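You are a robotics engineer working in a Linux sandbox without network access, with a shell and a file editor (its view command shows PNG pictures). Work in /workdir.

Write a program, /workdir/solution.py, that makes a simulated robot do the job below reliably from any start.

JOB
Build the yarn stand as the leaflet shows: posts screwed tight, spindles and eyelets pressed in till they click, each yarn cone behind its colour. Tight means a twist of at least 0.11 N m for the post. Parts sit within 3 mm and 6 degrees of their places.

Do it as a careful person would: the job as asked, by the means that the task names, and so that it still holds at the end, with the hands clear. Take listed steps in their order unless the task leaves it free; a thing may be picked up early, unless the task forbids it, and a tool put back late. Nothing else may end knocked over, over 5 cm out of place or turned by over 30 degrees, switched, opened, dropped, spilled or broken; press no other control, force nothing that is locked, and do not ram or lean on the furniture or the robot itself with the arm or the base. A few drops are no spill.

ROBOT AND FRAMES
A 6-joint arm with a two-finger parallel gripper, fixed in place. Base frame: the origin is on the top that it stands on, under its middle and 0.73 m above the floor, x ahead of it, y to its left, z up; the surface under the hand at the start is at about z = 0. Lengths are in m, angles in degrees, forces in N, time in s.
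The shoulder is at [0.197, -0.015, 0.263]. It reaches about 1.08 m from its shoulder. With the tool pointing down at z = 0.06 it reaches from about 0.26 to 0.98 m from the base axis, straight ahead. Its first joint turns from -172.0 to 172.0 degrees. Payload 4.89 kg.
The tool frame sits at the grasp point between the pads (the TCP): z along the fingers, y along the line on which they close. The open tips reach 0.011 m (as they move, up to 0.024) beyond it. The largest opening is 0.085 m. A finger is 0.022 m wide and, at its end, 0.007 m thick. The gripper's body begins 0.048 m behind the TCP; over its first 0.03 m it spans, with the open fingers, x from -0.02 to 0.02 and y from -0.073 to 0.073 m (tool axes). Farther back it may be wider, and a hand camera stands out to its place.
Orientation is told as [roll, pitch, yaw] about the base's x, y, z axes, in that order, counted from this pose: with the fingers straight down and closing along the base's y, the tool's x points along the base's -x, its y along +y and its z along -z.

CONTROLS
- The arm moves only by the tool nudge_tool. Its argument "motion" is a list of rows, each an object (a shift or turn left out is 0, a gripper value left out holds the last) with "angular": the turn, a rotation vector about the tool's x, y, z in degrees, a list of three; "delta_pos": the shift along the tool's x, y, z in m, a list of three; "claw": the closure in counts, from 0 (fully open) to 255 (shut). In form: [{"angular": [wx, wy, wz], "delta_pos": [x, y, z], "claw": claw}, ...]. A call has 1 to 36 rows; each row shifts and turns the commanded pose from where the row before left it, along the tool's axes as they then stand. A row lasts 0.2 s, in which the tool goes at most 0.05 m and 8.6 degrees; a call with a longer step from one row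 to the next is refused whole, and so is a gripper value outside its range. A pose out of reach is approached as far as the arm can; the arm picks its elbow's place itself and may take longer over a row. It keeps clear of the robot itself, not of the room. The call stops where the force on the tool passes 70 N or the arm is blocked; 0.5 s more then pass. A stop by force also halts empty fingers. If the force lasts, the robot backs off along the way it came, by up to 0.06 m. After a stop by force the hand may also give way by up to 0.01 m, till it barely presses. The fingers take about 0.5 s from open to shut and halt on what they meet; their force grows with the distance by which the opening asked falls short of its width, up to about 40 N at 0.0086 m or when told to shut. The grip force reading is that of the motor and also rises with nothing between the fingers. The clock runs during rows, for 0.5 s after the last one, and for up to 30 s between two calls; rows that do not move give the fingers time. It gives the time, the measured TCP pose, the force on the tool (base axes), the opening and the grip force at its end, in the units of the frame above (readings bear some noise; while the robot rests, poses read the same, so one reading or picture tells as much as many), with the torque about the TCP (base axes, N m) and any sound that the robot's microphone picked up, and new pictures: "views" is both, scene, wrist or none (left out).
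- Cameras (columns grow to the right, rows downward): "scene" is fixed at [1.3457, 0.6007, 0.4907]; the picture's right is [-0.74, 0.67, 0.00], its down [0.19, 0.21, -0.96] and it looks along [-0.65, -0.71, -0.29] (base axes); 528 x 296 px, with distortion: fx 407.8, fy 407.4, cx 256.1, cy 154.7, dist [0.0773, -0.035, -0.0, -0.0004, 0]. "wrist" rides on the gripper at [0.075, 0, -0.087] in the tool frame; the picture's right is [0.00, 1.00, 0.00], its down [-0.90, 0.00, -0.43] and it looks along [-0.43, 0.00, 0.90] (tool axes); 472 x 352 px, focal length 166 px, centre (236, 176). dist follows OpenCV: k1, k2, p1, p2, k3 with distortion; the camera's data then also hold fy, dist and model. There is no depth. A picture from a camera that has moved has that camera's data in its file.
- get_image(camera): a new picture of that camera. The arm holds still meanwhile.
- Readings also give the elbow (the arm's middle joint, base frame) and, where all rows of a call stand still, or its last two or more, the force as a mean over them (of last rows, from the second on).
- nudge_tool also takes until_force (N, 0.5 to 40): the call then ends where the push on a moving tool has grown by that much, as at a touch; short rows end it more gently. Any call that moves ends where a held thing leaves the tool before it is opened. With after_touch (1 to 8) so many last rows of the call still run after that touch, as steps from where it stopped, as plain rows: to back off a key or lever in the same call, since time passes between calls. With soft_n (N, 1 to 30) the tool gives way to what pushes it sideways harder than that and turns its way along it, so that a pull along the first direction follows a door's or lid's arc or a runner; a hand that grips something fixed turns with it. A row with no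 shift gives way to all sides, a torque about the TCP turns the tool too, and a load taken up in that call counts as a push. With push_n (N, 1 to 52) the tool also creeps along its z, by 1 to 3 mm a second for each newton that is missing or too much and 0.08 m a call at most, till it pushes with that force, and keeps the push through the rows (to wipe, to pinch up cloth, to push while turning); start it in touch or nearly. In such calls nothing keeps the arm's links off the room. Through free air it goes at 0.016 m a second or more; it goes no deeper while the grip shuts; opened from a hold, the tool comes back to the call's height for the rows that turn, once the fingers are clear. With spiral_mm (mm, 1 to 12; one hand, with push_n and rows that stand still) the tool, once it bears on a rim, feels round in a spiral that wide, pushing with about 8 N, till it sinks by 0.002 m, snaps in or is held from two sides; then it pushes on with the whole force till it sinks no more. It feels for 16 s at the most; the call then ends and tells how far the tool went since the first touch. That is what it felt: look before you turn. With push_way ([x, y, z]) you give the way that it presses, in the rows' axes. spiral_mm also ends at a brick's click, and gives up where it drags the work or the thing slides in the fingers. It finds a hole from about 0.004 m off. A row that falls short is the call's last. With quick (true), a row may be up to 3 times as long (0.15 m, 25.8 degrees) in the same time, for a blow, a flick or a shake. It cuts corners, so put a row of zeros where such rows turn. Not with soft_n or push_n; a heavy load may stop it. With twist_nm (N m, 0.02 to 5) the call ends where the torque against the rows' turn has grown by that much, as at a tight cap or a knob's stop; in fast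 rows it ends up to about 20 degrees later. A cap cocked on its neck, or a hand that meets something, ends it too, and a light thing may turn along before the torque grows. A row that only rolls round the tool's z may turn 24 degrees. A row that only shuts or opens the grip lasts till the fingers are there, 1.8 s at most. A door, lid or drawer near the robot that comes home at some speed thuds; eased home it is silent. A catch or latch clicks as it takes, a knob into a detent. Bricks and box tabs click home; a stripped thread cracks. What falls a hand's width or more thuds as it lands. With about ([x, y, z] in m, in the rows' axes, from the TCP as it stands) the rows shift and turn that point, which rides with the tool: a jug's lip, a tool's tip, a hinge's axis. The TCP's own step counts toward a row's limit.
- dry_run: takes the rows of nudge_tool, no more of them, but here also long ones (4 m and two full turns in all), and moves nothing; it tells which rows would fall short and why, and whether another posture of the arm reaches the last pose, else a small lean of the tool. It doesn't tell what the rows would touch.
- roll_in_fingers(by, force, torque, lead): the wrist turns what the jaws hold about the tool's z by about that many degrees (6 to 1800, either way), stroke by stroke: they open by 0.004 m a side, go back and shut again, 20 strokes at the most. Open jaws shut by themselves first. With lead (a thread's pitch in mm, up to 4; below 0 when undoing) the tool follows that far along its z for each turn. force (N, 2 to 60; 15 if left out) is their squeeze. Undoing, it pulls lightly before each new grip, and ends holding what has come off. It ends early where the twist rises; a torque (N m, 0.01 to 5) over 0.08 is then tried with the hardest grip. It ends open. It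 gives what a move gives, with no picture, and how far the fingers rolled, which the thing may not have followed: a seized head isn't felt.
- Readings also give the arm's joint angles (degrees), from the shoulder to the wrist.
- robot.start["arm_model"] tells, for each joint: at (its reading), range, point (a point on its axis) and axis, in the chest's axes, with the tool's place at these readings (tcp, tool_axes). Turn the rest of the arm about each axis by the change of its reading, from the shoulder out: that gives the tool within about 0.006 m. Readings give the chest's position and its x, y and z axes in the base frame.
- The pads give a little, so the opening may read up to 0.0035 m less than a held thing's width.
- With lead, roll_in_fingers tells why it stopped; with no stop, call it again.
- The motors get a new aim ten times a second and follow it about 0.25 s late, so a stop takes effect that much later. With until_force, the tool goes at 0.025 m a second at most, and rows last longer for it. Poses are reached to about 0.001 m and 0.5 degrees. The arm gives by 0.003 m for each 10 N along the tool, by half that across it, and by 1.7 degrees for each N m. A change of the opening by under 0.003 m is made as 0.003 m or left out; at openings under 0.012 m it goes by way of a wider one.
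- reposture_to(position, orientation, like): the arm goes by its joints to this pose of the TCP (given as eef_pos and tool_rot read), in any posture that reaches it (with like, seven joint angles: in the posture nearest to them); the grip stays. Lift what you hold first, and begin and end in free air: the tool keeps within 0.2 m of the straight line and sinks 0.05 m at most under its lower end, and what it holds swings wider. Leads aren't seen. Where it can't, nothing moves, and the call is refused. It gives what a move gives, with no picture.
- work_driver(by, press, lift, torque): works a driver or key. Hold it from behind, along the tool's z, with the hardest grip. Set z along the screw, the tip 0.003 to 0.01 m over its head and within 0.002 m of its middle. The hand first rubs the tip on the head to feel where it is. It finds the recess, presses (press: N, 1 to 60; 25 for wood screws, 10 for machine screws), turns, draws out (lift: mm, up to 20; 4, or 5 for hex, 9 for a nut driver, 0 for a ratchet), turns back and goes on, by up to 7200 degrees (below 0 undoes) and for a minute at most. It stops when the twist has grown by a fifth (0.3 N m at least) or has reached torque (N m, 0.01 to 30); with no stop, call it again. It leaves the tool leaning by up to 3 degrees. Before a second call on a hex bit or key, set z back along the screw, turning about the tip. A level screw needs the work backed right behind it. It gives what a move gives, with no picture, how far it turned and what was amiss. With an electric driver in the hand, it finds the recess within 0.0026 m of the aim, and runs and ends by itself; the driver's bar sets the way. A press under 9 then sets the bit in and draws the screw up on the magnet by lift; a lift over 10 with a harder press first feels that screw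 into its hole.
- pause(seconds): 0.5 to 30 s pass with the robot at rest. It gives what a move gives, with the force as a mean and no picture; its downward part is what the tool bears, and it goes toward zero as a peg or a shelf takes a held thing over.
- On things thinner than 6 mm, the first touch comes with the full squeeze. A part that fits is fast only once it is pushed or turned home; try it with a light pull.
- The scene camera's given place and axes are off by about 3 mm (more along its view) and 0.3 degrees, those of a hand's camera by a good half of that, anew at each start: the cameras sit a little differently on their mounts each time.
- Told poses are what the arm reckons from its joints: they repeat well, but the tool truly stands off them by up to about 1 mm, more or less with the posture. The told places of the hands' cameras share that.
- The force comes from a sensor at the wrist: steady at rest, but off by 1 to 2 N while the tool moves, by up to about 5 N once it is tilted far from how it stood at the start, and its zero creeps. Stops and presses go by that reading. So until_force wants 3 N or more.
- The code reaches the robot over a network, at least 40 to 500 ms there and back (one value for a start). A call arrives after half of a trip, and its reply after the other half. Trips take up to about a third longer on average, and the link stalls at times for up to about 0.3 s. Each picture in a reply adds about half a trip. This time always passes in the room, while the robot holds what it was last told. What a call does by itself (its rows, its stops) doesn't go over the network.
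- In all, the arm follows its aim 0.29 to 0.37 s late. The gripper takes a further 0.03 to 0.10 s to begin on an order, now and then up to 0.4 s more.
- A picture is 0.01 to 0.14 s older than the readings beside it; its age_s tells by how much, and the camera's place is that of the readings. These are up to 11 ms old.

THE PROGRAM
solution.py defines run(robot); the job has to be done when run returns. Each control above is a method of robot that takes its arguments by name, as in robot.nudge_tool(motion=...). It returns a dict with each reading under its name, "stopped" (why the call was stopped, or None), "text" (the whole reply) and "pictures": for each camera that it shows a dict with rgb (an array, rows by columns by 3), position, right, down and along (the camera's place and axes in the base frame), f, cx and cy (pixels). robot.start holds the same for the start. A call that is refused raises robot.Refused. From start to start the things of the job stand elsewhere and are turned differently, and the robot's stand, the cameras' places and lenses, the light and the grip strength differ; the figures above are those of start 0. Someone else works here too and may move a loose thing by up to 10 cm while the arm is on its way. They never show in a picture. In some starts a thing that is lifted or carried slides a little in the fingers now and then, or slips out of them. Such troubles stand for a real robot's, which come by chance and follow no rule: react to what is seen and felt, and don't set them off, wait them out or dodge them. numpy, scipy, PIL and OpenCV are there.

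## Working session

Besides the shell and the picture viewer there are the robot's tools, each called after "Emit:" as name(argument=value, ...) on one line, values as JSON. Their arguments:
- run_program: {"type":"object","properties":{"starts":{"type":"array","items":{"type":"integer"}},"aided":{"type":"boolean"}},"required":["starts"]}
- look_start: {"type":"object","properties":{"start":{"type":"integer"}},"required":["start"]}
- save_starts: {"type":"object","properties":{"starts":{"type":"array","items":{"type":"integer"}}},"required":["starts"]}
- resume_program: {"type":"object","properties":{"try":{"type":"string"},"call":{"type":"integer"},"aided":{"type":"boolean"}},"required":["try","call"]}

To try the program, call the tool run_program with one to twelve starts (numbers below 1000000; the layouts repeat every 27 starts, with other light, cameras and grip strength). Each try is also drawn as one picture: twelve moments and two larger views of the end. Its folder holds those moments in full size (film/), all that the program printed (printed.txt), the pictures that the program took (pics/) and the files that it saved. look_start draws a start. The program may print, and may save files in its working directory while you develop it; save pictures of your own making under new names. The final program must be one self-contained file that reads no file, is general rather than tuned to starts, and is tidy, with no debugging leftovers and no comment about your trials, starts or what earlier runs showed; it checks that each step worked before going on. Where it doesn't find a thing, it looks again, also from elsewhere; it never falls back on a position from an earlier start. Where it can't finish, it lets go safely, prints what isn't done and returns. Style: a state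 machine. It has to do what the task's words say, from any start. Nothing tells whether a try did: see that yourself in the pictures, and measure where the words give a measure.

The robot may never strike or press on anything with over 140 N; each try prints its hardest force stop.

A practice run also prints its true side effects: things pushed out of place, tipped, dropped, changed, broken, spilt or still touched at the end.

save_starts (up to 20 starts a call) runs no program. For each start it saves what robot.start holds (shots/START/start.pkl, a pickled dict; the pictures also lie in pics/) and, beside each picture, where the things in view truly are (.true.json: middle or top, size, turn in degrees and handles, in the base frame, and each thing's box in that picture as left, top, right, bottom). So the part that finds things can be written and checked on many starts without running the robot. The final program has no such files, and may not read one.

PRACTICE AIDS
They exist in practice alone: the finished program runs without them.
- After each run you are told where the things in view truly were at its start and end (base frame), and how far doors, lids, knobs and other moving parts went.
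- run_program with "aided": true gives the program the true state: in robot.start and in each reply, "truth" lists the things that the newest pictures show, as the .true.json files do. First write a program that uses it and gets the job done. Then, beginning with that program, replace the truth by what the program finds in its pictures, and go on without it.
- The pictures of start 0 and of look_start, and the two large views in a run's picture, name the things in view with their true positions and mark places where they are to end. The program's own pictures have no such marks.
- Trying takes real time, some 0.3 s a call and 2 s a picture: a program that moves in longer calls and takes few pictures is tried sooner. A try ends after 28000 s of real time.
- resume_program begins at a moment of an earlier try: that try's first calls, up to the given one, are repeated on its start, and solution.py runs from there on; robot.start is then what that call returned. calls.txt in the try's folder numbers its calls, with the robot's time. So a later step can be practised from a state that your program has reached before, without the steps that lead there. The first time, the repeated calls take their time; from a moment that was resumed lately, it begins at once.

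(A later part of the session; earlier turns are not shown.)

```bash
cd /workdir; cat dev/src/c_vision.py
```

```text
# ---------------------------------------------------------------- pictures

OPPONENT = np.array([[0.33, 0.34, 0.33], [1.1, -1.1, 0], [0.45, 0.45, -0.9]], np.float32)


class Camera:
    """The hand camera, and how it truly sits against the place that is told for it."""

    def __init__(self):
        self.error = Pose()
        self.gains = None

    def balance(self, rgb):
        """Takes the colour cast out, as judged from the bright, plain parts of the first view."""
        if self.gains is None:
            pixels = rgb.reshape(-1, 3).astype(np.float32)
            top, low = pixels.max(axis=1), pixels.min(axis=1)
            plain = pixels[(low > 90) & (top < 245) & (top < 1.3 * low)]
            grey = np.median(plain / plain.mean(axis=1, keepdims=True), axis=0) if len(plain) else 1
            self.gains = np.float32(1 / grey)
        return rgb.astype(np.float32) * self.gains


class View:
    """One picture of the hand camera."""

    def __init__(self, picture, opening, camera):
        self.camera, self.opening = camera, opening
        axes = np.array([picture['right'], picture['down'], picture['along']], float).T
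        self.told = Pose(picture['position'], Rotation.from_matrix(axes).as_matrix())
        self.tool = self.told @ CAMERA_MOUNT.inverse()
        self.focal, self.centre = picture['f'], np.array([picture['cx'], picture['cy']]) - 0.5
        self.rgb = camera.balance(picture['rgb'])
        self.size = np.array(self.rgb.shape[1::-1])
        self.contrast = cv2.GaussianBlur(self.rgb, (0, 0), 0.6) @ OPPONENT.T
        self.free = self.free_of_hand()
        self.colours = colour_classes(cv2.GaussianBlur(self.rgb, (0, 0), 0.6))

    @property
    def pose(self):
        return self.told @ self.camera.error

    def project(self, points, pose=None):
        q = (pose or self.pose).local(points)
        return self.focal * q[..., :2] / np.maximum(q[..., 2:], 1e-3) + self.centre

    def free_of_hand(self):
        mask = np.ones(self.rgb.shape[:2], np.uint8)
        eye = CAMERA_MOUNT @ self.camera.error
        for box in BODY_BOXES[:1] + finger_boxes(self.opening):
            corners = np.round(self.project(lattice(*box), eye)).astype(np.int32)
            cv2.fillConvexPoly(mask, cv2.convexHull(corners), 0)
        mask[[0, 1, -2, -1], :] = mask[:, [0, 1, -2, -1]] = 0
        return cv2.erode(mask, np.ones((3, 3), np.uint8)).astype(np.float32)

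    @staticmethod
    def sample(image, pixels):
        """Values of an image at pixels of any array shape; zero outside."""
        flat = np.clip(pixels.reshape(-1, 2), -9, 9999).astype(np.float32)
        rows = np.pad(flat, ((0, 1024 - len(flat) % 1024), (0, 0))).reshape(-1, 1024, 2)
        values = cv2.remap(image, rows, None, cv2.INTER_LINEAR)
        depth = image.shape[2:]
        return values.reshape((-1,) + depth)[:len(flat)].reshape(pixels.shape[:-1] + depth)

    def sees(self, points):
        return self.sample(self.free, self.project(points)) > 0.5

    def leave_out(self, solids):
        """Takes the pixels that these parts cover out of account; not the bar, as parts may lie on it."""
        for shape, pose in solids:
            points = pose(shape.skin)
            corners = np.round(self.project(points[self.pose.local(points)[:, 2] > 0.02])).astype(np.int32)
            if len(corners) and shape is not BAR:
                cv2.fillConvexPoly(self.free, cv2.convexHull(corners), 0)

    def compare(self, earlier, moves):
        """Keeps only what is new since an earlier picture from the same place.

        moves lead back from where things are now to where they were then.
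        """
        rays = np.array([(x, y, 1) for x in (-0.6, 0.6) for y in (-0.4, 0.4)]) @ self.pose.R.T
        corners = self.pose.p + rays * (RACK_TOP - self.pose.p[2]) / rays[:, 2:]
        now, then = (np.dstack([np.log(cv2.GaussianBlur(v.rgb, (0, 0), 0.8) + 25), v.steepness])
                     for v in (self, earlier))
        cross = cv2.getStructuringElement(cv2.MORPH_CROSS, (3, 3))
        change, rise = np.inf, np.inf
        for move in moves:
            warp = cv2.getPerspectiveTransform(np.float32(earlier.project(move(corners))),
                                               np.float32(self.project(corners)))
            before = cv2.warpPerspective(then, warp, tuple(self.size), borderMode=cv2.BORDER_REPLICATE)
            before[..., :3] += np.median((now - before)[self.free > 0, :3], axis=0)
            low, high = cv2.erode(before, cross), cv2.dilate(before, cross)
            change = np.minimum(change, np.abs(now - np.clip(now, low, high))[..., :3].max(axis=-1))
            rise = np.minimum(rise, np.maximum(now[..., 3] - 1.1 * high[..., 3], 0))
        self.colours['new'] = ramp(cv2.dilate(change, cross), 0.025, 0.07)
        self.gradients *= (3 * rise / (now[..., 3] + 1e-4))[..., None] ** 2

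    def stress_faint_edges(self):
        """Raises the contrast where the picture is plain, so that a white part shows on a white table."""
        grain = cv2.medianBlur(np.uint8(np.clip(2000 * self.steepness, 1, 255)), 81) / np.float32(2000)
        mean = cv2.GaussianBlur(self.contrast, (0, 0), 6)
        self.contrast = mean + np.clip(0.035 / grain, 1, 3)[..., None] * (self.contrast - mean)
        del self.gradients

    @cached_property
    def gradients(self):
        """The products xx, xy and yy of the relative contrast gradient at each pixel."""
        level = cv2.GaussianBlur(self.contrast[..., 0], (0, 0), 2)[..., None] + 40
        gy, gx = (2 * g / level for g in np.gradient(self.contrast, axis=(0, 1)))
        products = np.stack([(gx * gx).sum(-1), (gx * gy).sum(-1), (gy * gy).sum(-1)], axis=-1)
        return cv2.GaussianBlur(products, (0, 0), 0.6)

    @property
    def steepness(self):
        return np.sqrt(self.gradients[..., 0] + self.gradients[..., 2])

    def slopes(self, points, tangents):
        """How fast the picture changes across and along a tangent at each point, and whether it is seen."""
        pixels = self.project(points)
        tx, ty = np.moveaxis(unit(self.project(points + 1e-3 * tangents) - pixels), -1, 0)
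        xx, xy, yy = np.moveaxis(self.sample(self.gradients, pixels), -1, 0)
        along = np.maximum(xx * tx * tx + 2 * xy * tx * ty + yy * ty * ty, 0)
        return np.sqrt(np.maximum(xx + yy - along, 0)), np.sqrt(along), self.sample(self.free, pixels)

    def edge_strength(self, points, tangents):
        """How clearly an edge runs through each point along its tangent, and whether it is seen."""
        across, along, seen = self.slopes(points, tangents)
        return seen * ramp(across - along, 0.01, 0.16), seen


def colour_classes(rgb):
    """For each pixel, how much it looks like the kit's materials, from 0 to 1."""
    r, g, b = np.moveaxis(np.log(rgb + 6), -1, 0)
    warm, deep = r - g, g - b
    return {
        'new': np.ones_like(warm),
        'green': ramp(warm, -0.12, -0.30) * ramp(deep, -0.02, 0.06),
        'wood': ramp(warm, 0.16, 0.28) * ramp(warm, 1.05, 0.85) * ramp(deep - warm, 0.2, 0.0)
        * ramp(deep, -0.04, 0.06),
        'tan': ramp(warm, 0.01, 0.06) * ramp(deep - warm, -0.03, 0.03) * ramp(deep, 0.05, 0.12)
        * ramp(deep, 0.85, 0.62),
        'white': ramp(np.hypot(warm, deep), 0.26, 0.14) * ramp(rgb.mean(axis=-1), 70, 120),
        'metal': ramp(np.hypot(warm, deep), 0.20, 0.08) * ramp(rgb.mean(axis=-1), 50, 90),
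        'red': ramp(warm, 0.7, 0.95) * ramp(deep, 0.2, 0.05),
        'yellow': ramp(deep, 0.55, 0.8) * ramp(warm, 0.6, 0.4),
        'black': ramp(rgb.mean(axis=-1), 80, 55) * ramp(np.hypot(warm, deep), 0.5, 0.3),
    }


def yarn_colour(views, points):
    """The name of the colour that the views show at these points."""
    pixels = np.concatenate([v.sample(v.rgb, v.project(points))[v.sees(points)] for v in views])
    if not len(pixels):
        return ''
    r, g, b = np.median(pixels, axis=0) + 6
    if max(r / g, g / b) > 1.5:
        return 'red' if r / g > g / b else 'yellow'
    return 'white' if g > 92 else 'black'


def colour_of(views, shape, pose):
    """The colour of a yarn cone; other parts have none that matters."""
    return yarn_colour(views, pose(circle(0.077 * Z, 0.0145, 12)[0])) if shape is CONE else ''


# ---------------------------------------------------------------- fitting shapes to edges

class EdgeMatch:
    """The edges that a view shows near those of a shape at a pose."""

    def __init__(self, view, shape, pose, others, reach):
        self.view = view
        eye = view.pose.p
        self.points, tangents = shape.edges(pose.local(eye))
        world = pose(self.points)
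        shows = view.sees(world)
        in_picture = shows.sum()
        for other, other_pose in others:
            shows[shows] = ~other.blocks(other_pose.local(world[shows]), other_pose.local(eye))
        self.hidden = in_picture - shows.sum()
        self.points, world = self.points[shows], world[shows]
        pixels = view.project(world)
        along = unit(view.project(world + 1e-4 * tangents[shows] @ pose.R.T) - pixels)
        self.normals = along[:, ::-1] * [1, -1]

        offsets = np.arange(-reach - 1, reach + 1.01, 0.5)
        across = pixels[:, None] + offsets[:, None] * self.normals[:, None]
        profile = sum(view.sample(view.contrast, across + s * along[:, None]) for s in (-1, 0, 1)) / 3
        level = profile[..., 0].mean(axis=1, keepdims=True) + 40
        slope = np.linalg.norm(profile[:, 2:] - profile[:, :-2], axis=-1) / level
        offsets = offsets[1:-1]
        left, middle, right = slope[:, :-2], slope[:, 1:-1], slope[:, 2:]
        peaks = np.where((middle >= left) & (middle > right), np.sqrt(middle), 0)
        best = np.argmax(peaks * np.exp(-0.5 * (offsets[1:-1] / (0.8 * reach)) ** 2), axis=1)
        pick = np.arange(len(best)), best
        bend = np.minimum(left[pick] - 2 * middle[pick] + right[pick], -1e-6)
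        self.offsets = offsets[best + 1] + np.clip(0.25 * (left[pick] - right[pick]) / bend, -0.3, 0.3)
        self.weights = ramp(peaks[pick] ** 2, 0.015, 0.07)
        self.targets = pixels + self.offsets[:, None] * self.normals

    def misses(self, pose, camera_error=None):
        """Distances in pixels between the shape's edges at that pose and the matched ones."""
        eye = self.view.told @ (camera_error or self.view.camera.error)
        return np.sum((self.view.project(pose(self.points), eye) - self.targets) * self.normals, axis=1)


def robust_step(misses, weights, start, spread, scale):
    """Minimises the robust sum of misses(x) with a Gaussian prior of that spread about zero."""
    x = np.array(start, float)
    free = np.flatnonzero(spread > 0)
    probe = 1e-5 * np.eye(len(x))[free]
    error = misses(x)
    slopes = np.stack([(misses(x + d) - error) / 1e-5 for d in probe], axis=1) * spread[free]
    change = np.zeros(len(free))
    for _ in range(5):
        w = weights * np.maximum(1 - ((error + slopes @ change) / scale) ** 2, 0) ** 2
        change = np.linalg.solve(slopes.T @ (w[:, None] * slopes) + np.eye(len(free)),
                                 -slopes.T @ (w * error) - x[free] / spread[free])
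    x[free] += change * spread[free]
    return x


def agreement(matches, doubt=0.0):
    """The share of the model's edges that lie on an edge in the pictures; hidden ones count by doubt."""
    hits = np.concatenate([m.weights * ramp(np.abs(m.offsets), 1.2, 0.4) for m in matches])
    return float(hits.sum() / (len(hits) + 8 + doubt * sum(m.hidden for m in matches)))


def proof(views, shape, pose, others):
    """How surely the views show a shape at a pose."""
    return agreement([EdgeMatch(v, shape, pose, others, 1.5) for v in views], 0.4)


def fit(views, shape, prior, spread, others=(), reaches=(4, 3, 2, 1.5, 1.5), pivot=0.0, start=None):
    """Moves a shape onto the edges in the views. Gives its pose and the agreement, 0 to 1.

    spread tells how far it may be from the prior: along its x, y, z, and about them in degrees,
    turning about the point at the height pivot. others are shapes and poses that may hide it.
    """
    spread = np.r_[spread[:3], np.radians(spread[3:])]
    hinge, back = prior @ Pose(pivot * Z), Pose(-pivot * Z)
    x = np.zeros(6) if start is None else np.r_[start[:3], np.radians(start[3:])]
    for reach in reaches:
        matches = [EdgeMatch(v, shape, hinge.stepped(x) @ back, others, reach) for v in views]
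        x = robust_step(lambda y: np.concatenate([m.misses(hinge.stepped(y) @ back) for m in matches]),
                        np.concatenate([m.weights for m in matches]), x, spread, 0.9 * reach)
    pose = hinge.stepped(x) @ back
    return pose, agreement([EdgeMatch(v, shape, pose, others, 1.5) for v in views])


def calibrate(camera, views, base):
    """Finds the camera's mounting error together with the base's pose, from views all round it."""
    spread = np.r_[[0.003] * 3, np.radians([0.3] * 3), 0.01, 0.01, 0.0005, np.radians([0.1, 0.1, 3])]
    x = np.r_[Pose().step_to(camera.error), np.zeros(6)]
    for reach in (5, 4, 3, 2, 1.5, 1.5, 1.2):
        matches = [EdgeMatch(v, BASE, base.stepped(x[6:]), (), reach) for v in views]
        x = robust_step(
            lambda y: np.concatenate([m.misses(base.stepped(y[6:]), Pose().stepped(y[:6]))
                                      for m in matches]),
            np.concatenate([m.weights for m in matches]), x, spread, 0.9 * reach)
        camera.error = Pose().stepped(x[:6])
    base = base.stepped(x[6:])
    return base, agreement([EdgeMatch(v, BASE, base, (), 1.5) for v in views])
```

```bash
cd /workdir; cat dev/src/g_bench.py; cat dev/src/d_strays.py
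```

```text
# ---------------------------------------------------------------- what lies where

PLAUSIBLE, LIKELY, CERTAIN = 0.42, 0.5, 0.62    # agreements
KIT = {POST: 2, SPINDLE: 4, HOLDER: 4, CONE: 4, BAR: 1, EYELET: 4}
OVERVIEWS = [(0.52, -0.15, 0.45), (0.42, -0.25, 0.48), (0.5, 0.2, 0.45), (0.7, -0.1, 0.42)]
# Viewpoints in the base's frame: x, y, z and the hand's yaw.
TOURS = [
    [(0.2, 0.24, 0.28, -90), (0.25, 0, 0.24, -90), (0, 0.02, 0.31, -90), (-0.27, -0.12, 0.27, -90),
     (-0.25, 0.1, 0.25, -70)],
    [(-0.3, -0.05, 0.24, -20), (-0.2, 0.22, 0.26, -120), (0.1, 0.25, 0.28, -90), (0.3, 0.1, 0.24, -30)],
    [(0.25, -0.08, 0.26, 0), (0, -0.05, 0.3, -130), (-0.4, -0.15, 0.26, -140), (-0.3, 0.1, 0.3, 170)],
]


@dataclass(eq=False)
class Thing:
    shape: object
    pose: Pose                  # relative to the base once it is built in
    colour: str = ''
    quality: float = 0.0        # how surely the pictures showed it
    views: tuple = ()           # the close views of one that has fallen
    built_in: bool = False

    @property
    def middle(self):
        return self.pose(self.shape.middle)

    def is_at(self, other):
        return np.linalg.norm(self.middle - other.middle) < 0.012


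class Bench:
    """The room, the base and the parts, as the pictures show them."""

    def __init__(self, arm):
        self.arm, self.base, self.things, self.labels = arm, None, [], []
        self.room, self.floor, self.barred = [], [(TABLE, Pose())], []
        self.album = []         # wide views of the table as it was at first
        self.first_base = None  # the base's pose in them
        self.examined = []      # places at which a lost part was looked for

    def pose_of(self, thing):
        return self.base @ thing.pose if thing.built_in else thing.pose

    def loose(self, shape):
        return [t for t in self.things if t.shape is shape and not t.built_in]

    def bar(self):
        return next(t for t in self.things if t.shape is BAR)

    def parts(self, *but):
        return [(t.shape, self.pose_of(t)) for t in self.things if t not in but]

    def screens(self, *but):
        """All that may hide a part from the camera."""
        return self.parts(*but) + self.floor[2:] + self.room + ROBOT[:1] + [(BASE, self.base)]

    def ground(self, *but):
        """All that a part may lie on."""
        boards = [(shape, pose) for shape, pose in self.parts(*but) if shape is BAR]
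        return self.floor + boards + ([(BASE, self.base)] if self.base else [])

    def obstacles(self, *but):
        solids = self.parts(*but) + [(BASE, self.base or Pose(-Z))]
        return Obstacles(np.concatenate([pose(shape.skin) for shape, pose in solids]),
                         self.room, self.ground(*but), list(self.barred))

    # -------------------------------------------------- getting about

    def can_travel(self, goal, onward, load, but=()):
        """Tells whether there is a safe way to the goal, and on from there, that the arm can follow."""
        route = plan_route(self.arm.aim, goal, load, self.obstacles(*but))
        return route is not None and self.arm.can_follow(route + [onward])

    def travel(self, goal, load, opening=None, but=()):
        """Goes to the goal, keeping clear of everything. Tells whether it got there."""
        arm = self.arm
        route = plan_route(arm.aim, goal, load, self.obstacles(*but))
        if route is None:
            return False
        route = [arm.aim] + route
        if arm.follow(route[1:], opening):
            arm.ease_aim()
            return True
        if not arm.lost_hold:
            here = int(np.argmin([distance_between(arm.pose, pose) for pose in route]))
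            self.barred.append(route[min(here + 1, len(route) - 1)])
            arm.follow(route[max(here - 2, 0):here][::-1] or route[:1])
        return False

    def look_from(self, tool):
        """A picture from the nearest pose to that one at which the empty hand is in the clear."""
        roll = posture(tool)[1]
        tool = within_reach(tool @ Pose(R=turn(Z, np.clip(roll, -150, 150) - roll)))
        load = Load(FULL_OPENING)
        self.travel(way_out(tool, load, self.obstacles())[-1], load, FULL_OPENING)
        return self.arm.look()

    def look_at(self, place, distance, bearing=None):
        """A picture of a place from the handiest pose, if need be with the camera at a bearing from it."""
        load, obstacles, options = Load(FULL_OPENING), self.obstacles(), []
        screens = self.room + ROBOT[:1] + [(s, pose) for s, pose in self.parts() if s.height > 0.05]
        for heading in range(0, 360, 30) if bearing is None else bearing + np.array([0, -20, 20, -45, 45]):
            for lean, farther in ((22, 0), (22, 0.05), (38, 0), (38, 0.06), (22, 0.12)):
                eye = place + (distance + farther) * turn(Z, heading) @ turn(Y, lean) @ Z
                hidden = any(s.blocks(pose.local([place + 0.02 * Z]), pose.local(eye))[0] for s, pose in screens)
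                for yaw in heading + np.array([180, 90, -90]):
                    tool = pointing((0, 0, 0), yaw)
                    tool = tool.shifted(eye - tool(CAMERA_MOUNT.p))
                    if reachable(tool):
                        cost = (0.05 * hidden + 0.1 * farther + 0.0002 * lean + 0.004 * (yaw != heading + 180)
                                + 4e-5 * abs(posture(tool)[1] - self.arm.roll)
                                + 0.0002 * abs(0 if bearing is None else heading - bearing))
                        options.append((cost - min(load.clearance(tool, obstacles), 0.025), tool))
        if not options:
            return self.look_from(pointing(place + distance * Z, 0))
        self.travel(min(options, key=lambda o: o[0])[1], load, FULL_OPENING)
        return self.arm.look()

    def tour(self, viewpoints):
        heading = np.degrees(np.arctan2(self.base.R[1, 0], self.base.R[0, 0]))
        return [self.look_from(pointing(self.base(v[:3]), heading + v[3])) for v in viewpoints]

    # -------------------------------------------------- the base

    def spot_base(self, view):
        """Searches a view for the base. Tells whether it is there."""
        others = [(t.shape, t.pose) for t in self.things if not t.built_in]
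        found = [fit([view], BASE, pose, (0.01, 0.01, 0, 0, 0, 3), others)
                 for pose in find_boards([view], BASE, BASE_TOP, view.tool.p, 0.7)]
        pose, quality = max(found, key=lambda f: f[1], default=(None, 0))
        note(self.arm, 'spot base', view, BASE, pose, quality)  # DBG
        if quality > 0.48:
            self.base = pose
        return quality > 0.48

    def refit_base(self, view):
        """Follows small moves of the base. Tells whether it is about where it was."""
        pose, quality = fit([view], BASE, self.base, (0.003, 0.003, 0, 0, 0, 1), self.parts())
        note(self.arm, 'base', view, BASE, pose, quality, self.base)  # DBG
        if quality > PLAUSIBLE:
            self.base = pose
        return quality > PLAUSIBLE

    def refit_built_in(self, thing, view):
        """Measures how a part that is built in sits within its play."""
        pose, quality = fit([view], thing.shape, self.pose_of(thing), (0.001, 0.001, 0.0003, 0.2, 0.1, 0.3),
                            self.parts(thing))
        note(self.arm, 'built in', view, thing.shape, pose, quality, self.pose_of(thing))  # DBG
        if quality > PLAUSIBLE:
            thing.pose = self.base.inverse() @ pose

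    def furnish(self):
        """Lays out the room round the base."""
        kit = Pose(self.base.p * [1, 1, 0], self.base.R)
        self.room = [(WALL, kit), (WINDOW, kit), (LEAFLET, kit @ LEAFLET_PLACE)]
        self.floor = [(box, kit) for box in [TABLE, MAT] + RACKS]

    def survey(self):
        """Finds the base and the parts, and calibrates the camera. Tells whether that worked."""
        for position in OVERVIEWS:
            overview = self.look_from(pointing(position, 0))
            if self.spot_base(overview):
                break
        else:
            return False
        self.furnish()
        self.album = [overview] + self.tour(TOURS[0])
        self.base, quality = calibrate(self.arm.camera, self.album, self.base)
        if quality < 0.55:
            return False
        self.furnish()
        for shape in KIT:
            self.search(shape, self.album)
        middle = pointing(self.base((-0.02, 0.02, 0.115)), 0)
        views = self.album + [self.look_from(middle @ Pose(R=turn(Z, roll - posture(middle)[1])))
                              for roll in (120, 0, -120)]
        self.base, quality = calibrate(self.arm.camera, views, self.base)
        self.labels = [yarn_colour(views, self.base(joined(rectangle(
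            (u - 0.026, LABEL_OFFSET - 0.008), (u + 0.026, LABEL_OFFSET + 0.008), 0, 0.004))[0]))
            for u in CONE_PLACES]
        print('survey', self.base.p, '%.2f' % quality, self.labels, Pose().step_to(self.arm.camera.error) * 1000)  # DBG
        self.first_base = self.base
        return quality > 0.55 and len(set(self.labels)) == len(CONE_PLACES)

    # -------------------------------------------------- the loose parts

    def has_room(self, thing, *but):
        """Tells whether a part could be where it seems to be, for all else that is there."""
        solids = self.parts(thing, *but) + self.room + ROBOT + [(BASE, self.base)]
        return nearest(thing.middle[None], solids)[0] > 0.4 * min(thing.shape.radius, 0.01)

    def standing(self, shape, views, centre, half):
        """Loose parts of this shape that the views show the right way up, the likeliest first."""
        screens = self.screens(*self.loose(shape))
        if shape is BAR:
            found = [fit_resting(views, BAR, pose, screens)
                     for pose in find_boards(views, BAR, 0.018, centre, half, self.base)]
            found.sort(key=lambda f: -f[1])
        else:
            found = find_standing(views, shape, centre, half, screens)
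        things = [Thing(shape, pose, colour_of(views, shape, pose), quality) for pose, quality in found]
        print('   found', shape.name, ' '.join('%.2f(%.3f %.3f)%s' % (t.quality, *t.pose.p[:2], '' if self.has_room(t, *self.loose(shape)) else 'X') for t in things[:KIT[shape] + 2]))  # DBG
        return [t for t in things if t.quality > PLAUSIBLE and self.has_room(t, *self.loose(shape))
                and BASE.distance(self.base.local(t.pose.p) * [1, 1, 0]) > 0.004]

    def search(self, shape, views):
        """Forgets the loose parts of this shape and finds them afresh."""
        found = self.standing(shape, views, self.base.p, 0.7)
        self.things = [t for t in self.things if t not in self.loose(shape)]
        self.things += found[:KIT[shape] - sum(t.shape is shape for t in self.things)]

    def refit(self, thing, view):
        """Measures a loose part in a close view. Tells whether it is about where it was."""
        view.stress_faint_edges()
        if thing.views:
            view.leave_out(self.parts(thing))
            pose, quality = refit_fallen([*thing.views, view], thing.shape, thing.pose,
                                         self.screens(thing), self.ground(thing))
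        else:
            pose, quality = fit_resting([view], thing.shape, thing.pose, self.screens(thing))
        note(self.arm, 'refit', view, thing.shape, pose, quality, thing.pose)  # DBG
        seen = quality > (0.55 if thing.shape is BAR else PLAUSIBLE)
        if seen:
            thing.pose = pose
        return seen

    def search_near(self, thing, view):
        """Looks for a part that stands near the place where it was. Tells whether it shows there."""
        for found in self.standing(thing.shape, [view], thing.pose.p, 0.3 if thing.shape is BAR else 0.14):
            if found.colour == thing.colour and found.quality > LIKELY \
                    and not any(found.is_at(t) for t in self.loose(thing.shape) if t is not thing):
                thing.pose = found.pose
                return True
        return False

    def look_again(self, thing, view):
        """Looks round about for a part that is not just where it was. Tells whether it is near there."""
        if thing.views:
            return self.examine(thing)
        return self.search_near(thing, view) or self.search_near(thing, self.look_at(thing.pose.p, 0.27))

    def examine(self, thing, *but):
        """Looks from three sides at a part that may lie any way up. Tells whether it is there."""
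        shape, middle = thing.shape, thing.middle
        heading = np.degrees(np.arctan2(thing.pose.axis[1], thing.pose.axis[0]))
        views = [self.look_at(middle, 0.15 + 0.3 * shape.height, heading + side) for side in (90, 270, 0)]
        screens, ground, found = self.screens(thing, *but), self.ground(thing), []
        for view in views:
            view.stress_faint_edges()
            view.leave_out(self.parts(thing, *but))
        for view in views:
            leads = find_leads(view, shape, thing.colour or MATERIAL[shape], middle,
                               0.02 + 0.2 * shape.height, ground)
            found += [fit_fallen([view] + [v for v in views if v is not view], shape, lead, screens, ground)
                      for lead, _ in leads[:1]]
        pose, quality = max(found, key=lambda f: f[1], default=(thing.pose, 0))
        print('   examined', ' '.join('%.2f' % q for _, q in found), 'lean %.0f' % angle(pose.axis, Z), pose(shape.middle) * 1000)  # DBG
        for view in views: note(self.arm, 'examine', view, shape, pose, quality)  # DBG
        thing.pose, thing.quality, thing.views = pose, quality, tuple(views)
        if angle(pose.axis, Z) < 8:
            thing.pose, thing.views = Pose(thing.middle - shape.middle), ()
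        return quality > LIKELY and self.has_room(thing, *but)

    def take_stock(self, shape, colour, views, earlier=()):
        """Finds the standing parts of one kind afresh, then one that has strayed; gives that one, or None."""
        known = self.loose(shape)
        self.search(shape, views)
        new = [t for t in self.loose(shape) if not any(t.is_at(old) for old in known)]
        for thing in new:
            if thing.colour == colour and thing.quality > (0.75 if shape is BAR else CERTAIN):
                return thing
        for view, old in zip_longest(views, earlier):
            if old:
                view.compare(old, [Pose(), self.first_base @ self.base.inverse()])
            else:
                view.stress_faint_edges()
        if shape is BAR:
            found = find_leaning_bar(views, self.base.p, self.screens(*self.loose(BAR)))
            bars = self.loose(BAR) + [Thing(BAR, pose, '', quality) for pose, quality in found if quality > LIKELY]
            print('   leaning', ' '.join('%.2f' % q for _, q in found))  # DBG
            self.things = [t for t in self.things if t.shape is not BAR] + sorted(bars, key=lambda t: t.quality)[-1:]
            return None
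        for pose in self.leads(shape, colour, views, new):
            stray = Thing(shape, pose, colour)
            self.examined.append(stray.middle)
            if self.examine(stray, *new):
                self.things = [t for t in self.things if t not in new] + [stray]
                room = KIT[shape] - sum(t.shape is shape for t in self.things)
                self.things += [t for t in new if self.has_room(t)][:max(room, 0)]
                return stray
        return next(iter(new), None)

    def leads(self, shape, colour, views, unsure):
        """The likeliest poses of a part that has strayed; places that were examined before count less."""
        material = colour or MATERIAL[shape]
        leads = [(t.pose, 0.5 * t.quality) for t in unsure if t.colour == colour and 0 in RESTS[shape]]
        for view in views:
            view.leave_out(self.parts(*unsure))
        for view in views:
            leads += [(pose, score * likeness(views, material, pose(inner_points(shape))))
                      for pose, score in find_leads(view, shape, material, self.base.p, 0.6, self.ground())]
        leads = distinct(shape, [
            (pose, score / 2 ** sum(shape.distance(pose.local(place)) < 0.008 for place in self.examined))
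            for pose, score in leads if self.has_room(Thing(shape, pose), *unsure)])
        print('   leads', ' '.join('%.2f(%.3f %.3f)' % (q, *p(shape.middle)[:2]) for p, q in leads[:6]))  # DBG
        return [pose for pose, score in leads[:4] if score > 0.04]

    def prospects(self, shape, colour, first, lost):
        """Loose parts of one kind: the known ones, then those that ever wider searches bring up."""
        for search in range(0 if lost else -1, len(TOURS)):
            if search == 0:
                first = self.take_stock(shape, colour, [self.look_from(v.tool) for v in self.album], self.album)
            elif search > 0:
                first = self.take_stock(shape, colour, self.tour(TOURS[search]))
            yield from sorted((t for t in self.loose(shape) if t.colour == colour), key=lambda t: (
                t is not first, t.quality < 0.55, np.linalg.norm(t.pose.p - self.base.p)))


# ---------------------------------------------------------------- parts that have fallen

# The angles to the upright at which the axis of a part may come to rest.
RESTS = {POST: (90,), SPINDLE: (0, 90), HOLDER: (0, 22, 85, 112, 180), CONE: (0, 72, 96.5),
         EYELET: (0, 30, 63, 90, 135, 180)}
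MATERIAL = {POST: 'tan', SPINDLE: 'metal', HOLDER: 'green', EYELET: 'white'}


def inner_points(shape):
    """Points that lie well inside the outline of a round shape, seen from any side."""
    heights = np.linspace(0.2, 0.8, 6) * shape.height
    return np.array([circle(h * Z, 0.5 * shape.radius_at(h), 3)[0][i % 3] for i, h in enumerate(heights)])


def likeness(views, colour, points):
    """How far the points show that colour, and something that was not there before."""
    return ramp(colour_share(views, colour, points), 0.05, 0.55) * ramp(colour_share(views, 'new', points), 0.1, 0.7)


def find_leads(view, shape, colour, centre, half, ground):
    """Rough poses in which a round part may have come to rest, as one view shows them, with scores."""
    cell = 0.002 if shape.radius < 0.015 else 0.003
    grid = level_grid(centre, half, cell)
    places = grid.reshape(-1, 3)
    places[:, 2] = ground_height(places, ground)
    core = circle(min(shape.radius, 0.015) * Z, 0.4 * shape.radius, 4)[0]
    likely = best_of(likeness([view], colour, places[:, None] + core), 20000)
    rim, tangents = circle(core[0, 2] * Z, 0.85 * shape.radius, 16)
    likely = likely[best_of(view.edge_strength(places[likely, None] + rim, tangents)[0].max(axis=1), 5000)]
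    places, frames = places[likely], facing(view, places[likely])

    step = np.degrees(0.007 / np.hypot(shape.height / 2, shape.radius))
    rests = [resting(shape, turn(Z, heading) @ turn(Y, lean), np.zeros(3)) for lean in RESTS[shape]
             for heading in (np.arange(0, 360, step) if lean % 180 else [0])]
    scores = np.array([outline_score([view], shape, places, rest)
                       * likeness([view], colour, places[:, None] + rest(inner_points(shape)) @ frames)
                       for rest in rests])
    best, index = np.zeros(grid.shape[:2]), np.zeros(grid.shape[:2], int)
    best.flat[likely], index.flat[likely] = scores.max(axis=0), np.arange(len(likely))
    return [(Pose(places[index[i]], frames[index[i]].T) @ rests[np.argmax(scores[:, index[i]])], best[i])
            for i in summits(best, 0.08, int(0.012 / cell), 6)]


def unrest(shape, pose, others, ground):
    """How far a part at that pose would hover, or reach into the ground other than with its pin."""
    gaps = nearest(pose(shape.skin), ground)
    sunk = -gaps[np.hypot(*shape.skin.T[:2]) > 0.0065].min(initial=0)
    return max(sunk, min(gaps.min(), nearest(pose(shape.skin), others).min()) + 0.001)


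def fit_matt(views, shape, pose, others, ground):
    """Fits a part as the first view shows it, at any height and slant, and either way round."""
    middle = pose(shape.middle)
    ray = unit(views[0].pose.p - middle)
    side = unit(np.cross(pose.axis + 1e-3 * X, ray))

    def fitted(centre, R, reaches):
        found = fit(views, shape, Pose(centre - R @ shape.middle, R), (0.005, 0.005, 0.005, 10, 10, 0),
                    others, reaches, shape.height / 2)[0]
        return found, proof(views, shape, found, others) - 30 * max(unrest(shape, found, others, ground) - 0.003, 0)

    turns = [turn(side, a) for a in (0, 16, -16, 34, -34)] + [turn(np.cross(side, pose.axis), a) for a in (24, -24)]
    best = max((fitted(middle + rise * ray / ray[2], R @ pose.R, (5, 3, 2))
                for rise in (0, 0.010, 0.020, -0.009) for R in turns), key=lambda f: f[1])[0]
    return max((fitted(best(shape.middle * slide), best.R @ turn(X, flip), (4, 3, 2, 1.5, 1.5))
                for flip in (0, 180) for slide in (1, 1.12, 0.88)), key=lambda f: f[1])


class Shine:
    """The look of a lying spindle. Its flanks mirror the ground, so its outline is faint;
    but the picture is streaked within the outline, and plain just outside it."""

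    def __init__(self):
        heights = np.r_[np.arange(-5, 18), np.arange(18, 80, 3), np.arange(80, 100)] / 1000
        h, s = (a.ravel() for a in np.meshgrid(heights, np.arange(-11, 12) / 1000))
        off = SPINDLE.distance(np.stack([s, 0 * s, h], axis=1)) - 0.0008
        h, s, off = h[off < 0.004], s[off < 0.004], off[off < 0.004]
        ends, outside = (h < 0.0008) | (h > 0.0932), ramp(off, 0.001, 0.002)
        inside = ramp(off, 0.0012, 0.0002) * (1 + (off > -0.0012)) * ~ends
        faces = (h == 0.011) * (np.abs(s) < 0.0061) + np.isin(h, (0, 0.094)) * (np.abs(s) < 0.0036)
        self.lengthwise = (inside - outside) * np.where((h > 0.0175) & (h < 0.0795), 2, 1)
        self.crosswise = 6 * faces - 0.5 * outside * ends
        self.along, self.aside = h[:, None] - SPINDLE.height / 2, s[:, None]

    def score(self, views, middles, axes):
        """How well the views show a spindle with each of these middles and axes."""
        total, count, worth = 0, 0, np.maximum(self.lengthwise, 0)
        for view in views:
            sides = unit(np.cross(axes, view.pose.p - middles))
            points = middles[:, None] + self.along * axes[:, None] + self.aside * sides[:, None]
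            across, along, seen = view.slopes(points, axes[:, None])
            total += (seen * ramp(across - 0.7 * along, 0.01, 0.08)) @ self.lengthwise
            total += (seen * ramp(along, 0.02, 0.16)) @ self.crosswise
            count += (0.3 + 0.7 * seen) @ worth
        return total / count - 0.1

    def proof(self, views, pose):
        """How surely the views show a spindle there: grey, and ending where a mere edge would go on."""
        middles = pose(np.outer([0.5, -0.5, 1.5], SPINDLE.height * Z))
        here, *beyond = self.score(views, middles, np.tile(pose.axis, (3, 1)))
        grey = colour_share(views, 'metal', pose(inner_points(SPINDLE)))
        return (here - 0.4 * max(*beyond, 0)) * ramp(grey, 0.1, 0.6)

    @staticmethod
    def hovering(middles, axes, ground):
        """By how much the two halves of the spindle would miss resting on the ground."""
        h = np.linspace(0, SPINDLE.height, 16)
        points = middles[:, None] + (h[:, None] - SPINDLE.height / 2) * axes[:, None]
        gaps = points[..., 2] - SPINDLE.radius_at(h) - ground_height(points, ground)
        return np.abs(np.minimum(gaps.reshape(-1, 2, 8).min(axis=2), 0.006)).sum(axis=1)

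    def fit(self, views, pose, spread, ground):
        """Draws poses round the best so far, ever more narrowly. Gives the best pose and its score."""
        draw = np.random.default_rng(0).multivariate_normal
        ends, scatter = pose([(0, 0, 0), SPINDLE.height * Z]).ravel(), np.diag(np.tile(spread, 2) ** 2)
        for _ in range(12):
            tries = np.vstack([ends, draw(ends, scatter, 120)])
            middles, axes = (tries[:, :3] + tries[:, 3:]) / 2, unit(tries[:, 3:] - tries[:, :3])
            scores = self.score(views, middles, axes) - 10 * self.hovering(middles, axes, ground)
            order = np.argsort(-scores)
            steps = tries[order[:12]] - ends
            ends, scatter = ends + steps.mean(axis=0), 0.35 * scatter + 0.65 * steps.T @ steps / len(steps)
        best = order[0]
        return Pose(middles[best] - axes[best] * SPINDLE.height / 2, swing(Z, axes[best])), scores[best]


SHINE = Shine()


def fit_fallen(views, shape, pose, others, ground):
    """Fits a part from a lead in the first view. Gives its pose, and how surely it is there."""
    if shape is not SPINDLE or not has_fallen(pose):
        return fit_matt(views, shape, pose, others, ground)
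    middle = pose(shape.middle)
    ray = unit(views[0].pose.p - middle)
    starts = [Pose(middle + rise * ray / ray[2], turn(unit(np.cross(pose.axis, Z)), tilt) @ pose.R)
              @ Pose(-shape.middle) for rise, tilt in ((0, 0), (0.012, 0), (0.03, 40), (0.03, -40))]
    best = max((SHINE.fit(views, start, (0.005, 0.005, 0.007), ground) for start in starts), key=lambda f: f[1])[0]
    best = max((SHINE.fit(views, best @ end, (0.002, 0.002, 0.002), ground)
                for end in (Pose(), Pose(shape.height * Z, turn(X, 180)))), key=lambda f: f[1])[0]
    return best, SHINE.proof(views, best)


def refit_fallen(views, shape, pose, others, ground):
    """Refines the pose of a fallen part. Also tells how surely the last view shows it there."""
    if shape is SPINDLE:
        pose = SHINE.fit(views, pose, (0.001, 0.001, 0.001), ground)[0]
        return pose, SHINE.proof(views[-1:], pose)
    pose = fit(views, shape, pose, (0.002, 0.002, 0.002, 3, 3, 0), others, (2, 1.5, 1.5), shape.height / 2)[0]
    return pose, proof(views[-1:], shape, pose, others)


def find_leaning_bar(views, centre, others):
    """Poses in which the bar may lie on or against other things, each with its agreement."""
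    for view in views:
        view.colours['wood'] = view.colours['wood'] * view.colours['new']
    ends = np.outer([-1, 1], BAR.high[0] * X)
    rises = lattice((-0.025, -0.025, 0), (0.125, 0.125, 0), 0.011)[::2, :2, None]
    along = np.linspace(-0.18, 0.18, 25)[:, None] + np.arange(-0.08, 0.081, 0.008)[:, None, None]
    lines = []
    for view in views:
        for lead in find_boards([view], BAR, BASE_TOP, centre, 0.6)[:1]:
            rays = view.pose.p - lead(ends)
            a, b = (lead(ends) + rises * rays / rays[:, 2:]).transpose(1, 0, 2)[..., None, None, :]
            points = ((a + b) / 2 + along * unit(b - a)).reshape(-1, 25, 3)
            shares = colour_share(views, 'wood', points)
            lines.append((shares.max(), points[np.argmax(shares)]))
    found = []
    for _, points in sorted(lines, key=lambda line: -line[0])[:3]:
        way = unit(points[-1] - points[0])
        side = unit(np.cross(Z, way))
        for roll in range(-80, 81, 20):
            pose = Pose(points[12], np.array([way, side, np.cross(way, side)]).T @ turn(X, roll)) @ Pose(-BAR.middle)
            found.append(fit(views, BAR, pose, (0.015, 0.005, 0.008, 10, 3, 2), others, (6, 4, 3, 2, 1.5), -0.007))
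    return found
```

```bash
cd /workdir; sed -n 1,330p dev/src/h_job.py
```

```text
# ---------------------------------------------------------------- the job

ATTEMPTS = 14               # for each step
TIGHT = 0.16                # N m; safely over the 0.11 that a post needs
HARDEST_PRESS = 52
CLICKING = (SPINDLE, EYELET)
# Where to try for a hole, from its measured middle.
PROBES = [np.zeros(3)] * 2 + [turn(Z, start + a) @ (radius * X)
                              for radius, start in ((0.0011, 0), (0.0022, 30), (0.0033, 0))
                              for a in (0, 180, 60, 240, 120, 300)]


class State(Enum):
    SURVEY = auto()
    NEXT_STEP = auto()
    FIND = auto()
    SHOVE = auto()
    TAKE = auto()
    SET_DOWN = auto()
    CARRY = auto()
    INSERT = auto()
    SCREW = auto()
    PRESS = auto()
    LOWER = auto()
    CHECK = auto()
    TAMP = auto()
    RETRY = auto()
    FINISH = auto()
    DONE = auto()


AFTER_REFUSAL = {State.SURVEY: State.FINISH, State.RETRY: State.FINISH, State.FINISH: State.DONE}


class Trouble(Exception):
    """A step went wrong, and has to be begun again."""


@dataclass(eq=False)
class Step:
    shape: object
    place: float                # along the base
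    colour: str = ''
    attempts: int = 0
    fastened: bool = False

    def __str__(self):
        where = f'{self.place * 1000:+.0f} mm from the middle of the base'
        return f'{self.colour} {self.shape.name} at {where}'.strip()

    @property
    def seat(self):
        return Pose((self.place, 0, HANDLING[self.shape].seat))


class Job:
    def __init__(self, robot):
        self.arm = Arm(robot)
        self.bench = Bench(self.arm)
        self.steps = None           # what is left to do
        self.thing = None           # the part that the first of them is about
        self.grasp = None           # how it is taken
        self.push = None            # or else how it is shoved: the tool's pose and its shift
        self.grip = None            # its pose in the tool's frame while it is held, as last measured
        self.first_grip = None      # the same as it was taken, or after it last slid
        self.held_opening = 0
        self.spin = Pose()          # its turn about its own axis at its seat
        self.lost = None            # where it was when it got lost
        self.trouble, self.doubts = '', []

    def run(self):
        state = State.SURVEY
        while state is not State.DONE:
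            print(f'{self.arm.time:6.1f} {state.name}', self.step if state is State.FIND else '')  # DBG
            try:
                state = debug_state(self, state)  # DBG
                state = getattr(self, state.name.lower())()
            except Trouble as trouble:
                print('   TROUBLE', trouble)  # DBG
                self.trouble = str(trouble)
                state = State.RETRY
            except self.arm.robot.Refused as refusal:
                print('   REFUSED', refusal)  # DBG
                self.trouble = f'the robot refused a move ({refusal})'
                state = AFTER_REFUSAL.get(state, State.RETRY)
            save_notes(self)  # DBG

    @property
    def step(self):
        return self.steps[0]

    @property
    def how(self):
        return HANDLING[self.step.shape]

    # -------------------------------------------------- finding and taking a part

    def survey(self):
        if not any(self.bench.survey() for _ in range(3)):
            self.trouble = 'the base and its colour labels were not found'
            return State.FINISH
        outer_first = sorted(CONE_PLACES, key=lambda u: -abs(u))
        self.steps = [Step(POST, u) for u in POST_PLACES]
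        self.steps += [Step(shape, u) for shape in (SPINDLE, HOLDER) for u in outer_first]
        self.steps += [Step(CONE, u, colour) for u, colour in zip(CONE_PLACES, self.bench.labels)]
        self.steps += [Step(BAR, 0)] + [Step(EYELET, u) for u in CONE_PLACES]
        self.steps = debug_steps(self)  # DBG
        return State.NEXT_STEP

    def next_step(self):
        self.thing = None
        return State.FIND if self.steps else State.FINISH

    def find(self):
        """Picks a part for this step and measures it from close above."""
        step, lost, self.lost = self.step, self.lost is not None, None
        for thing in self.bench.prospects(step.shape, step.colour, self.thing, lost):
            if self.hemmed_in(thing):
                if self.postpone():
                    return State.NEXT_STEP
                self.thing, self.push = thing, plan_shove(thing, self.bench.obstacles(thing), self.arm.roll)
                if self.push:
                    return State.SHOVE
            if self.close_in(thing):
                self.thing = thing
                return State.TAKE
        step.attempts += 3
        raise Trouble(f'no {step.colour or "loose"} {step.shape.name} was found within reach')

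    def hemmed_in(self, thing):
        """Tells whether a part that is in no rack lacks room for the hand, or is too far off."""
        if thing.quality < LIKELY or not (has_fallen(thing.pose) or thing.shape in (HOLDER, CONE, BAR)):
            return False
        return not self.choose_grasp(thing, 0.025) or \
            Load(self.grasp.opening).clearance(self.grasp.pose, self.bench.obstacles(thing)) < 0.001

    def postpone(self):
        """Puts a cone that is hemmed in off till after the other cones. Tells whether it could."""
        cones = sum(step.shape is CONE for step in self.steps)
        if self.step.shape is not CONE or cones == 1 or self.step.attempts > 3:
            return False
        self.step.attempts += 1
        self.steps.insert(cones - 1, self.steps.pop(0))
        return True

    def shove(self):
        """Pushes a part that can't be taken where it is into the open, to be found anew."""
        arm, (tool, shift) = self.arm, self.push
        back = -0.04 * tool.axis
        print('   shove', tool.p, tool.axis, shift)  # DBG
        if self.bench.travel(tool.shifted(back), Load(0), 0):
            if arm.feel(-back, 5) and distance_between(arm.pose, tool) > 0.005:
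                self.bench.barred.append(tool)
            else:
                arm.feel(shift, 6)
            print('   shoved', (arm.pose.p - tool.p) * 1000, arm.force)  # DBG
            arm.move(within_reach(arm.aim.shifted(back - 0.004 * unit(shift))), stride=0.015)
        self.lost = self.thing.middle
        raise Trouble(f'the {self.thing.shape.name} is hemmed in')

    def hover(self, thing, gap):
        """The pose on the way into the grasp with the fingertips that far from the part."""
        grasp = self.grasp
        return within_reach(backed_off(grasp.pose, grasp.opening, thing.shape, grasp.part, gap))

    def choose_grasp(self, thing, gap):
        """Plans how to take a part. Tells whether there is a way that the arm can follow."""
        obstacles = self.bench.obstacles(thing)
        for _ in range(10):
            grasp = plan_grasp(thing, obstacles, self.arm.roll)
            if grasp is None:
                break
            self.grasp = grasp
            print('   grasp value %.4f tilt %.0f op %.3f roll %.0f span %.3f' % (grasp.value, angle(grasp.pose.axis, -Z), grasp.opening, *posture(grasp.pose)[1:]))  # DBG
            if self.bench.can_travel(self.hover(thing, gap), grasp.pose, Load(grasp.opening)):
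                return True
            obstacles.barred.append(grasp.pose)
        return False

    def close_in(self, thing):
        """Brings the open hand over a part, following it if it has moved. Tells whether it is there."""
        arm, bench = self.arm, self.bench
        gap = 0.2 if thing.shape is BAR else 0.025
        for _ in range(7):
            if not self.choose_grasp(thing, gap):
                return False
            if not bench.travel(self.hover(thing, gap), Load(self.grasp.opening), self.grasp.opening):
                continue
            view, before = arm.look(), thing.pose
            if not bench.refit(thing, view):
                if not bench.look_again(thing, view):
                    bench.things.remove(thing)
                    return False
            elif gap < 0.1 and np.linalg.norm(thing.pose.p - before.p) < 0.006 \
                    and angle(thing.pose.axis, before.axis) < 8:
                self.follow_part(thing)
                return True
            else:
                gap = 0.025
        return False

    def follow_part(self, thing):
        """Keeps the grasp as it is, at the part's newly measured pose."""
        old, new = self.grasp.part, thing.pose
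        if thing.shape is BAR:
            new = min((new @ spin for spin in spins(BAR)), key=lambda pose: angle(pose.R[:, 0], old.R[:, 0]))
        else:
            new = Pose(new.p, swing(old.axis, new.axis) @ old.R)
        self.grasp.part = thing.pose = new

    def take(self):
        """Puts the fingers round the part, closes them, and lifts it a little."""
        arm, bench, thing, grasp = self.arm, self.bench, self.thing, self.grasp
        arm.move(self.hover(thing, 0.006))
        if arm.feel(grasp.pose.p - arm.aim.p, 7):
            if np.linalg.norm(arm.pose.p - grasp.pose.p) > 0.004:
                bench.barred.append(arm.pose)
                raise Trouble('the fingers met something on their way down')
            arm.move(arm.pose.shifted((tip_reach(grasp.width) - tip_reach(grasp.opening) + 0.001) * Z))
        for _ in range(2):
            if bench.refit(thing, arm.look()):
                self.follow_part(thing)
            miss = (arm.pose.p - grasp.pose.p) * [1, 1, 0]
            print('   grasp miss', (arm.pose.p - grasp.pose.p) * 1000)  # DBG
            if np.linalg.norm(miss) < 0.0012:
                break
            arm.move(arm.aim.shifted(-miss), until_force=7)
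        arm.grip(max(grasp.width - self.how.squeeze - 0.002 * has_fallen(thing.pose), 0))
        arm.rest()
        print('   gripped %.4f of %.4f %.1f' % (arm.opening, grasp.width, arm.squeeze), arm.force, arm.torque)  # DBG
        if abs(arm.opening - grasp.width) > 0.0045:
            arm.grip(grasp.opening)
            arm.move(self.hover(thing, 0.025), stride=0.015)
            self.lost = thing.middle
            raise Trouble(f'the fingers did not close on the {thing.shape.name}')
        self.grip = self.first_grip = centred(arm.pose.inverse() @ thing.pose, grasp.pinch)
        self.held_opening = arm.opening
        lift = min(max(RACK_TOP + 0.008 - thing.pose(thing.shape.skin)[:, 2].min(), 0.016), 0.022)
        arm.move(arm.aim.shifted(lift * Z), stride=0.008)
        self.require_hold()
        if has_fallen(thing.pose) and (self.how.standing or not grasp.can_stand):
            return State.SET_DOWN
        return State.CARRY

    # -------------------------------------------------- bringing it to its place

    def require_hold(self):
        if self.arm.lost_hold or self.arm.opening < self.held_opening - 0.0035:
            self.thing.pose, self.grip = self.arm.pose @ self.grip, None
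            self.lost = self.thing.middle
            raise Trouble(f'the {self.thing.shape.name} slipped out of the fingers')

    def load(self):
        return Load(self.arm.opening, self.thing.shape, self.grip)

    def bring(self, goal):
        """Travels to the goal with the part in the hand. Tells whether it got there."""
        arrived = self.bench.travel(within_reach(goal), self.load(), but=[self.thing])
        self.require_hold()
        return arrived

    def measure_grip(self):
        """Measures the part in the fingers. Gives the picture."""
        self.require_hold()
        view, thing = self.arm.look(), self.thing
        grip, quality, moved = fit_in_hand(view, thing.shape, self.first_grip, self.grasp.pinch)
        note(self.arm, 'hand', view, thing.shape, view.tool @ grip, quality, view.tool @ self.first_grip)  # DBG
        if quality > 0.3:
            self.grip = grip
        if quality > PLAUSIBLE and moved:
            self.first_grip = grip
        thing.pose = view.tool @ self.grip
        return view

    def put_down(self, pose):
        """Sets the held part down at a pose and lets go of it."""
        if self.bring((pose @ self.grip.inverse()).shifted(0.022 * Z)):
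            self.measure_grip()
            self.arm.move((pose @ self.grip.inverse()).shifted(0.016 * Z), until_force=4)
            self.arm.feel(-0.024 * Z, 4, stride=0.002)
            self.require_hold()
            self.let_go()

    def set_down(self):
        """Stands a fallen part up on a free spot, or lays it down first, to take it anew."""
        bench, thing = self.bench, self.thing
        obstacles = bench.obstacles(thing)
        for _ in range(6):
            pose = plan_setting_down(thing, self.grip, self.grasp.opening, obstacles, self.arm.roll)
            if pose is None:
                break
            tool = pose @ self.grip.inverse()
            if bench.can_travel(tool.shifted(0.022 * Z), tool, self.load(), [thing]):
                self.put_down(pose)
            if self.grip is None:
                if not bench.examine(thing):
                    self.lost = thing.middle
                    raise Trouble(f'the {thing.shape.name} did not stay where it was put')
                self.step.attempts += 1
                return State.FIND
            obstacles.barred.append(tool)
        raise Trouble(f'there is no room to stand the {thing.shape.name} up')

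    def look_while_holding(self):
        """Measures the part in the fingers and the place that it goes to, in one picture."""
        bench, view = self.bench, self.measure_grip()
        if not bench.refit_base(view):
            bench.spot_base(view)
        if self.step.shape is EYELET:
            bench.refit_built_in(bench.bar(), view)

    def seat(self):
        """Where the part of this step belongs."""
        seat = self.bench.base @ self.step.seat
        if self.step.shape is EYELET:
            holes = self.bench.pose_of(self.bench.bar())([(u, 0, -EYELET_PIN) for u in CONE_PLACES])
            return Pose(min(holes, key=lambda hole: np.linalg.norm(hole - seat.p)), seat.R)
        return seat

    def tool_for(self, height, offset=0):
        """The tool's pose with the held part that high over its seat."""
        return (self.seat() @ self.spin @ self.grip.inverse()).shifted(height * Z + offset)

    def height(self):
        """How high the held part is over its seat."""
        return self.arm.pose(self.grip.p)[2] - self.seat().p[2]

    def obstacles_at_seat(self):
```

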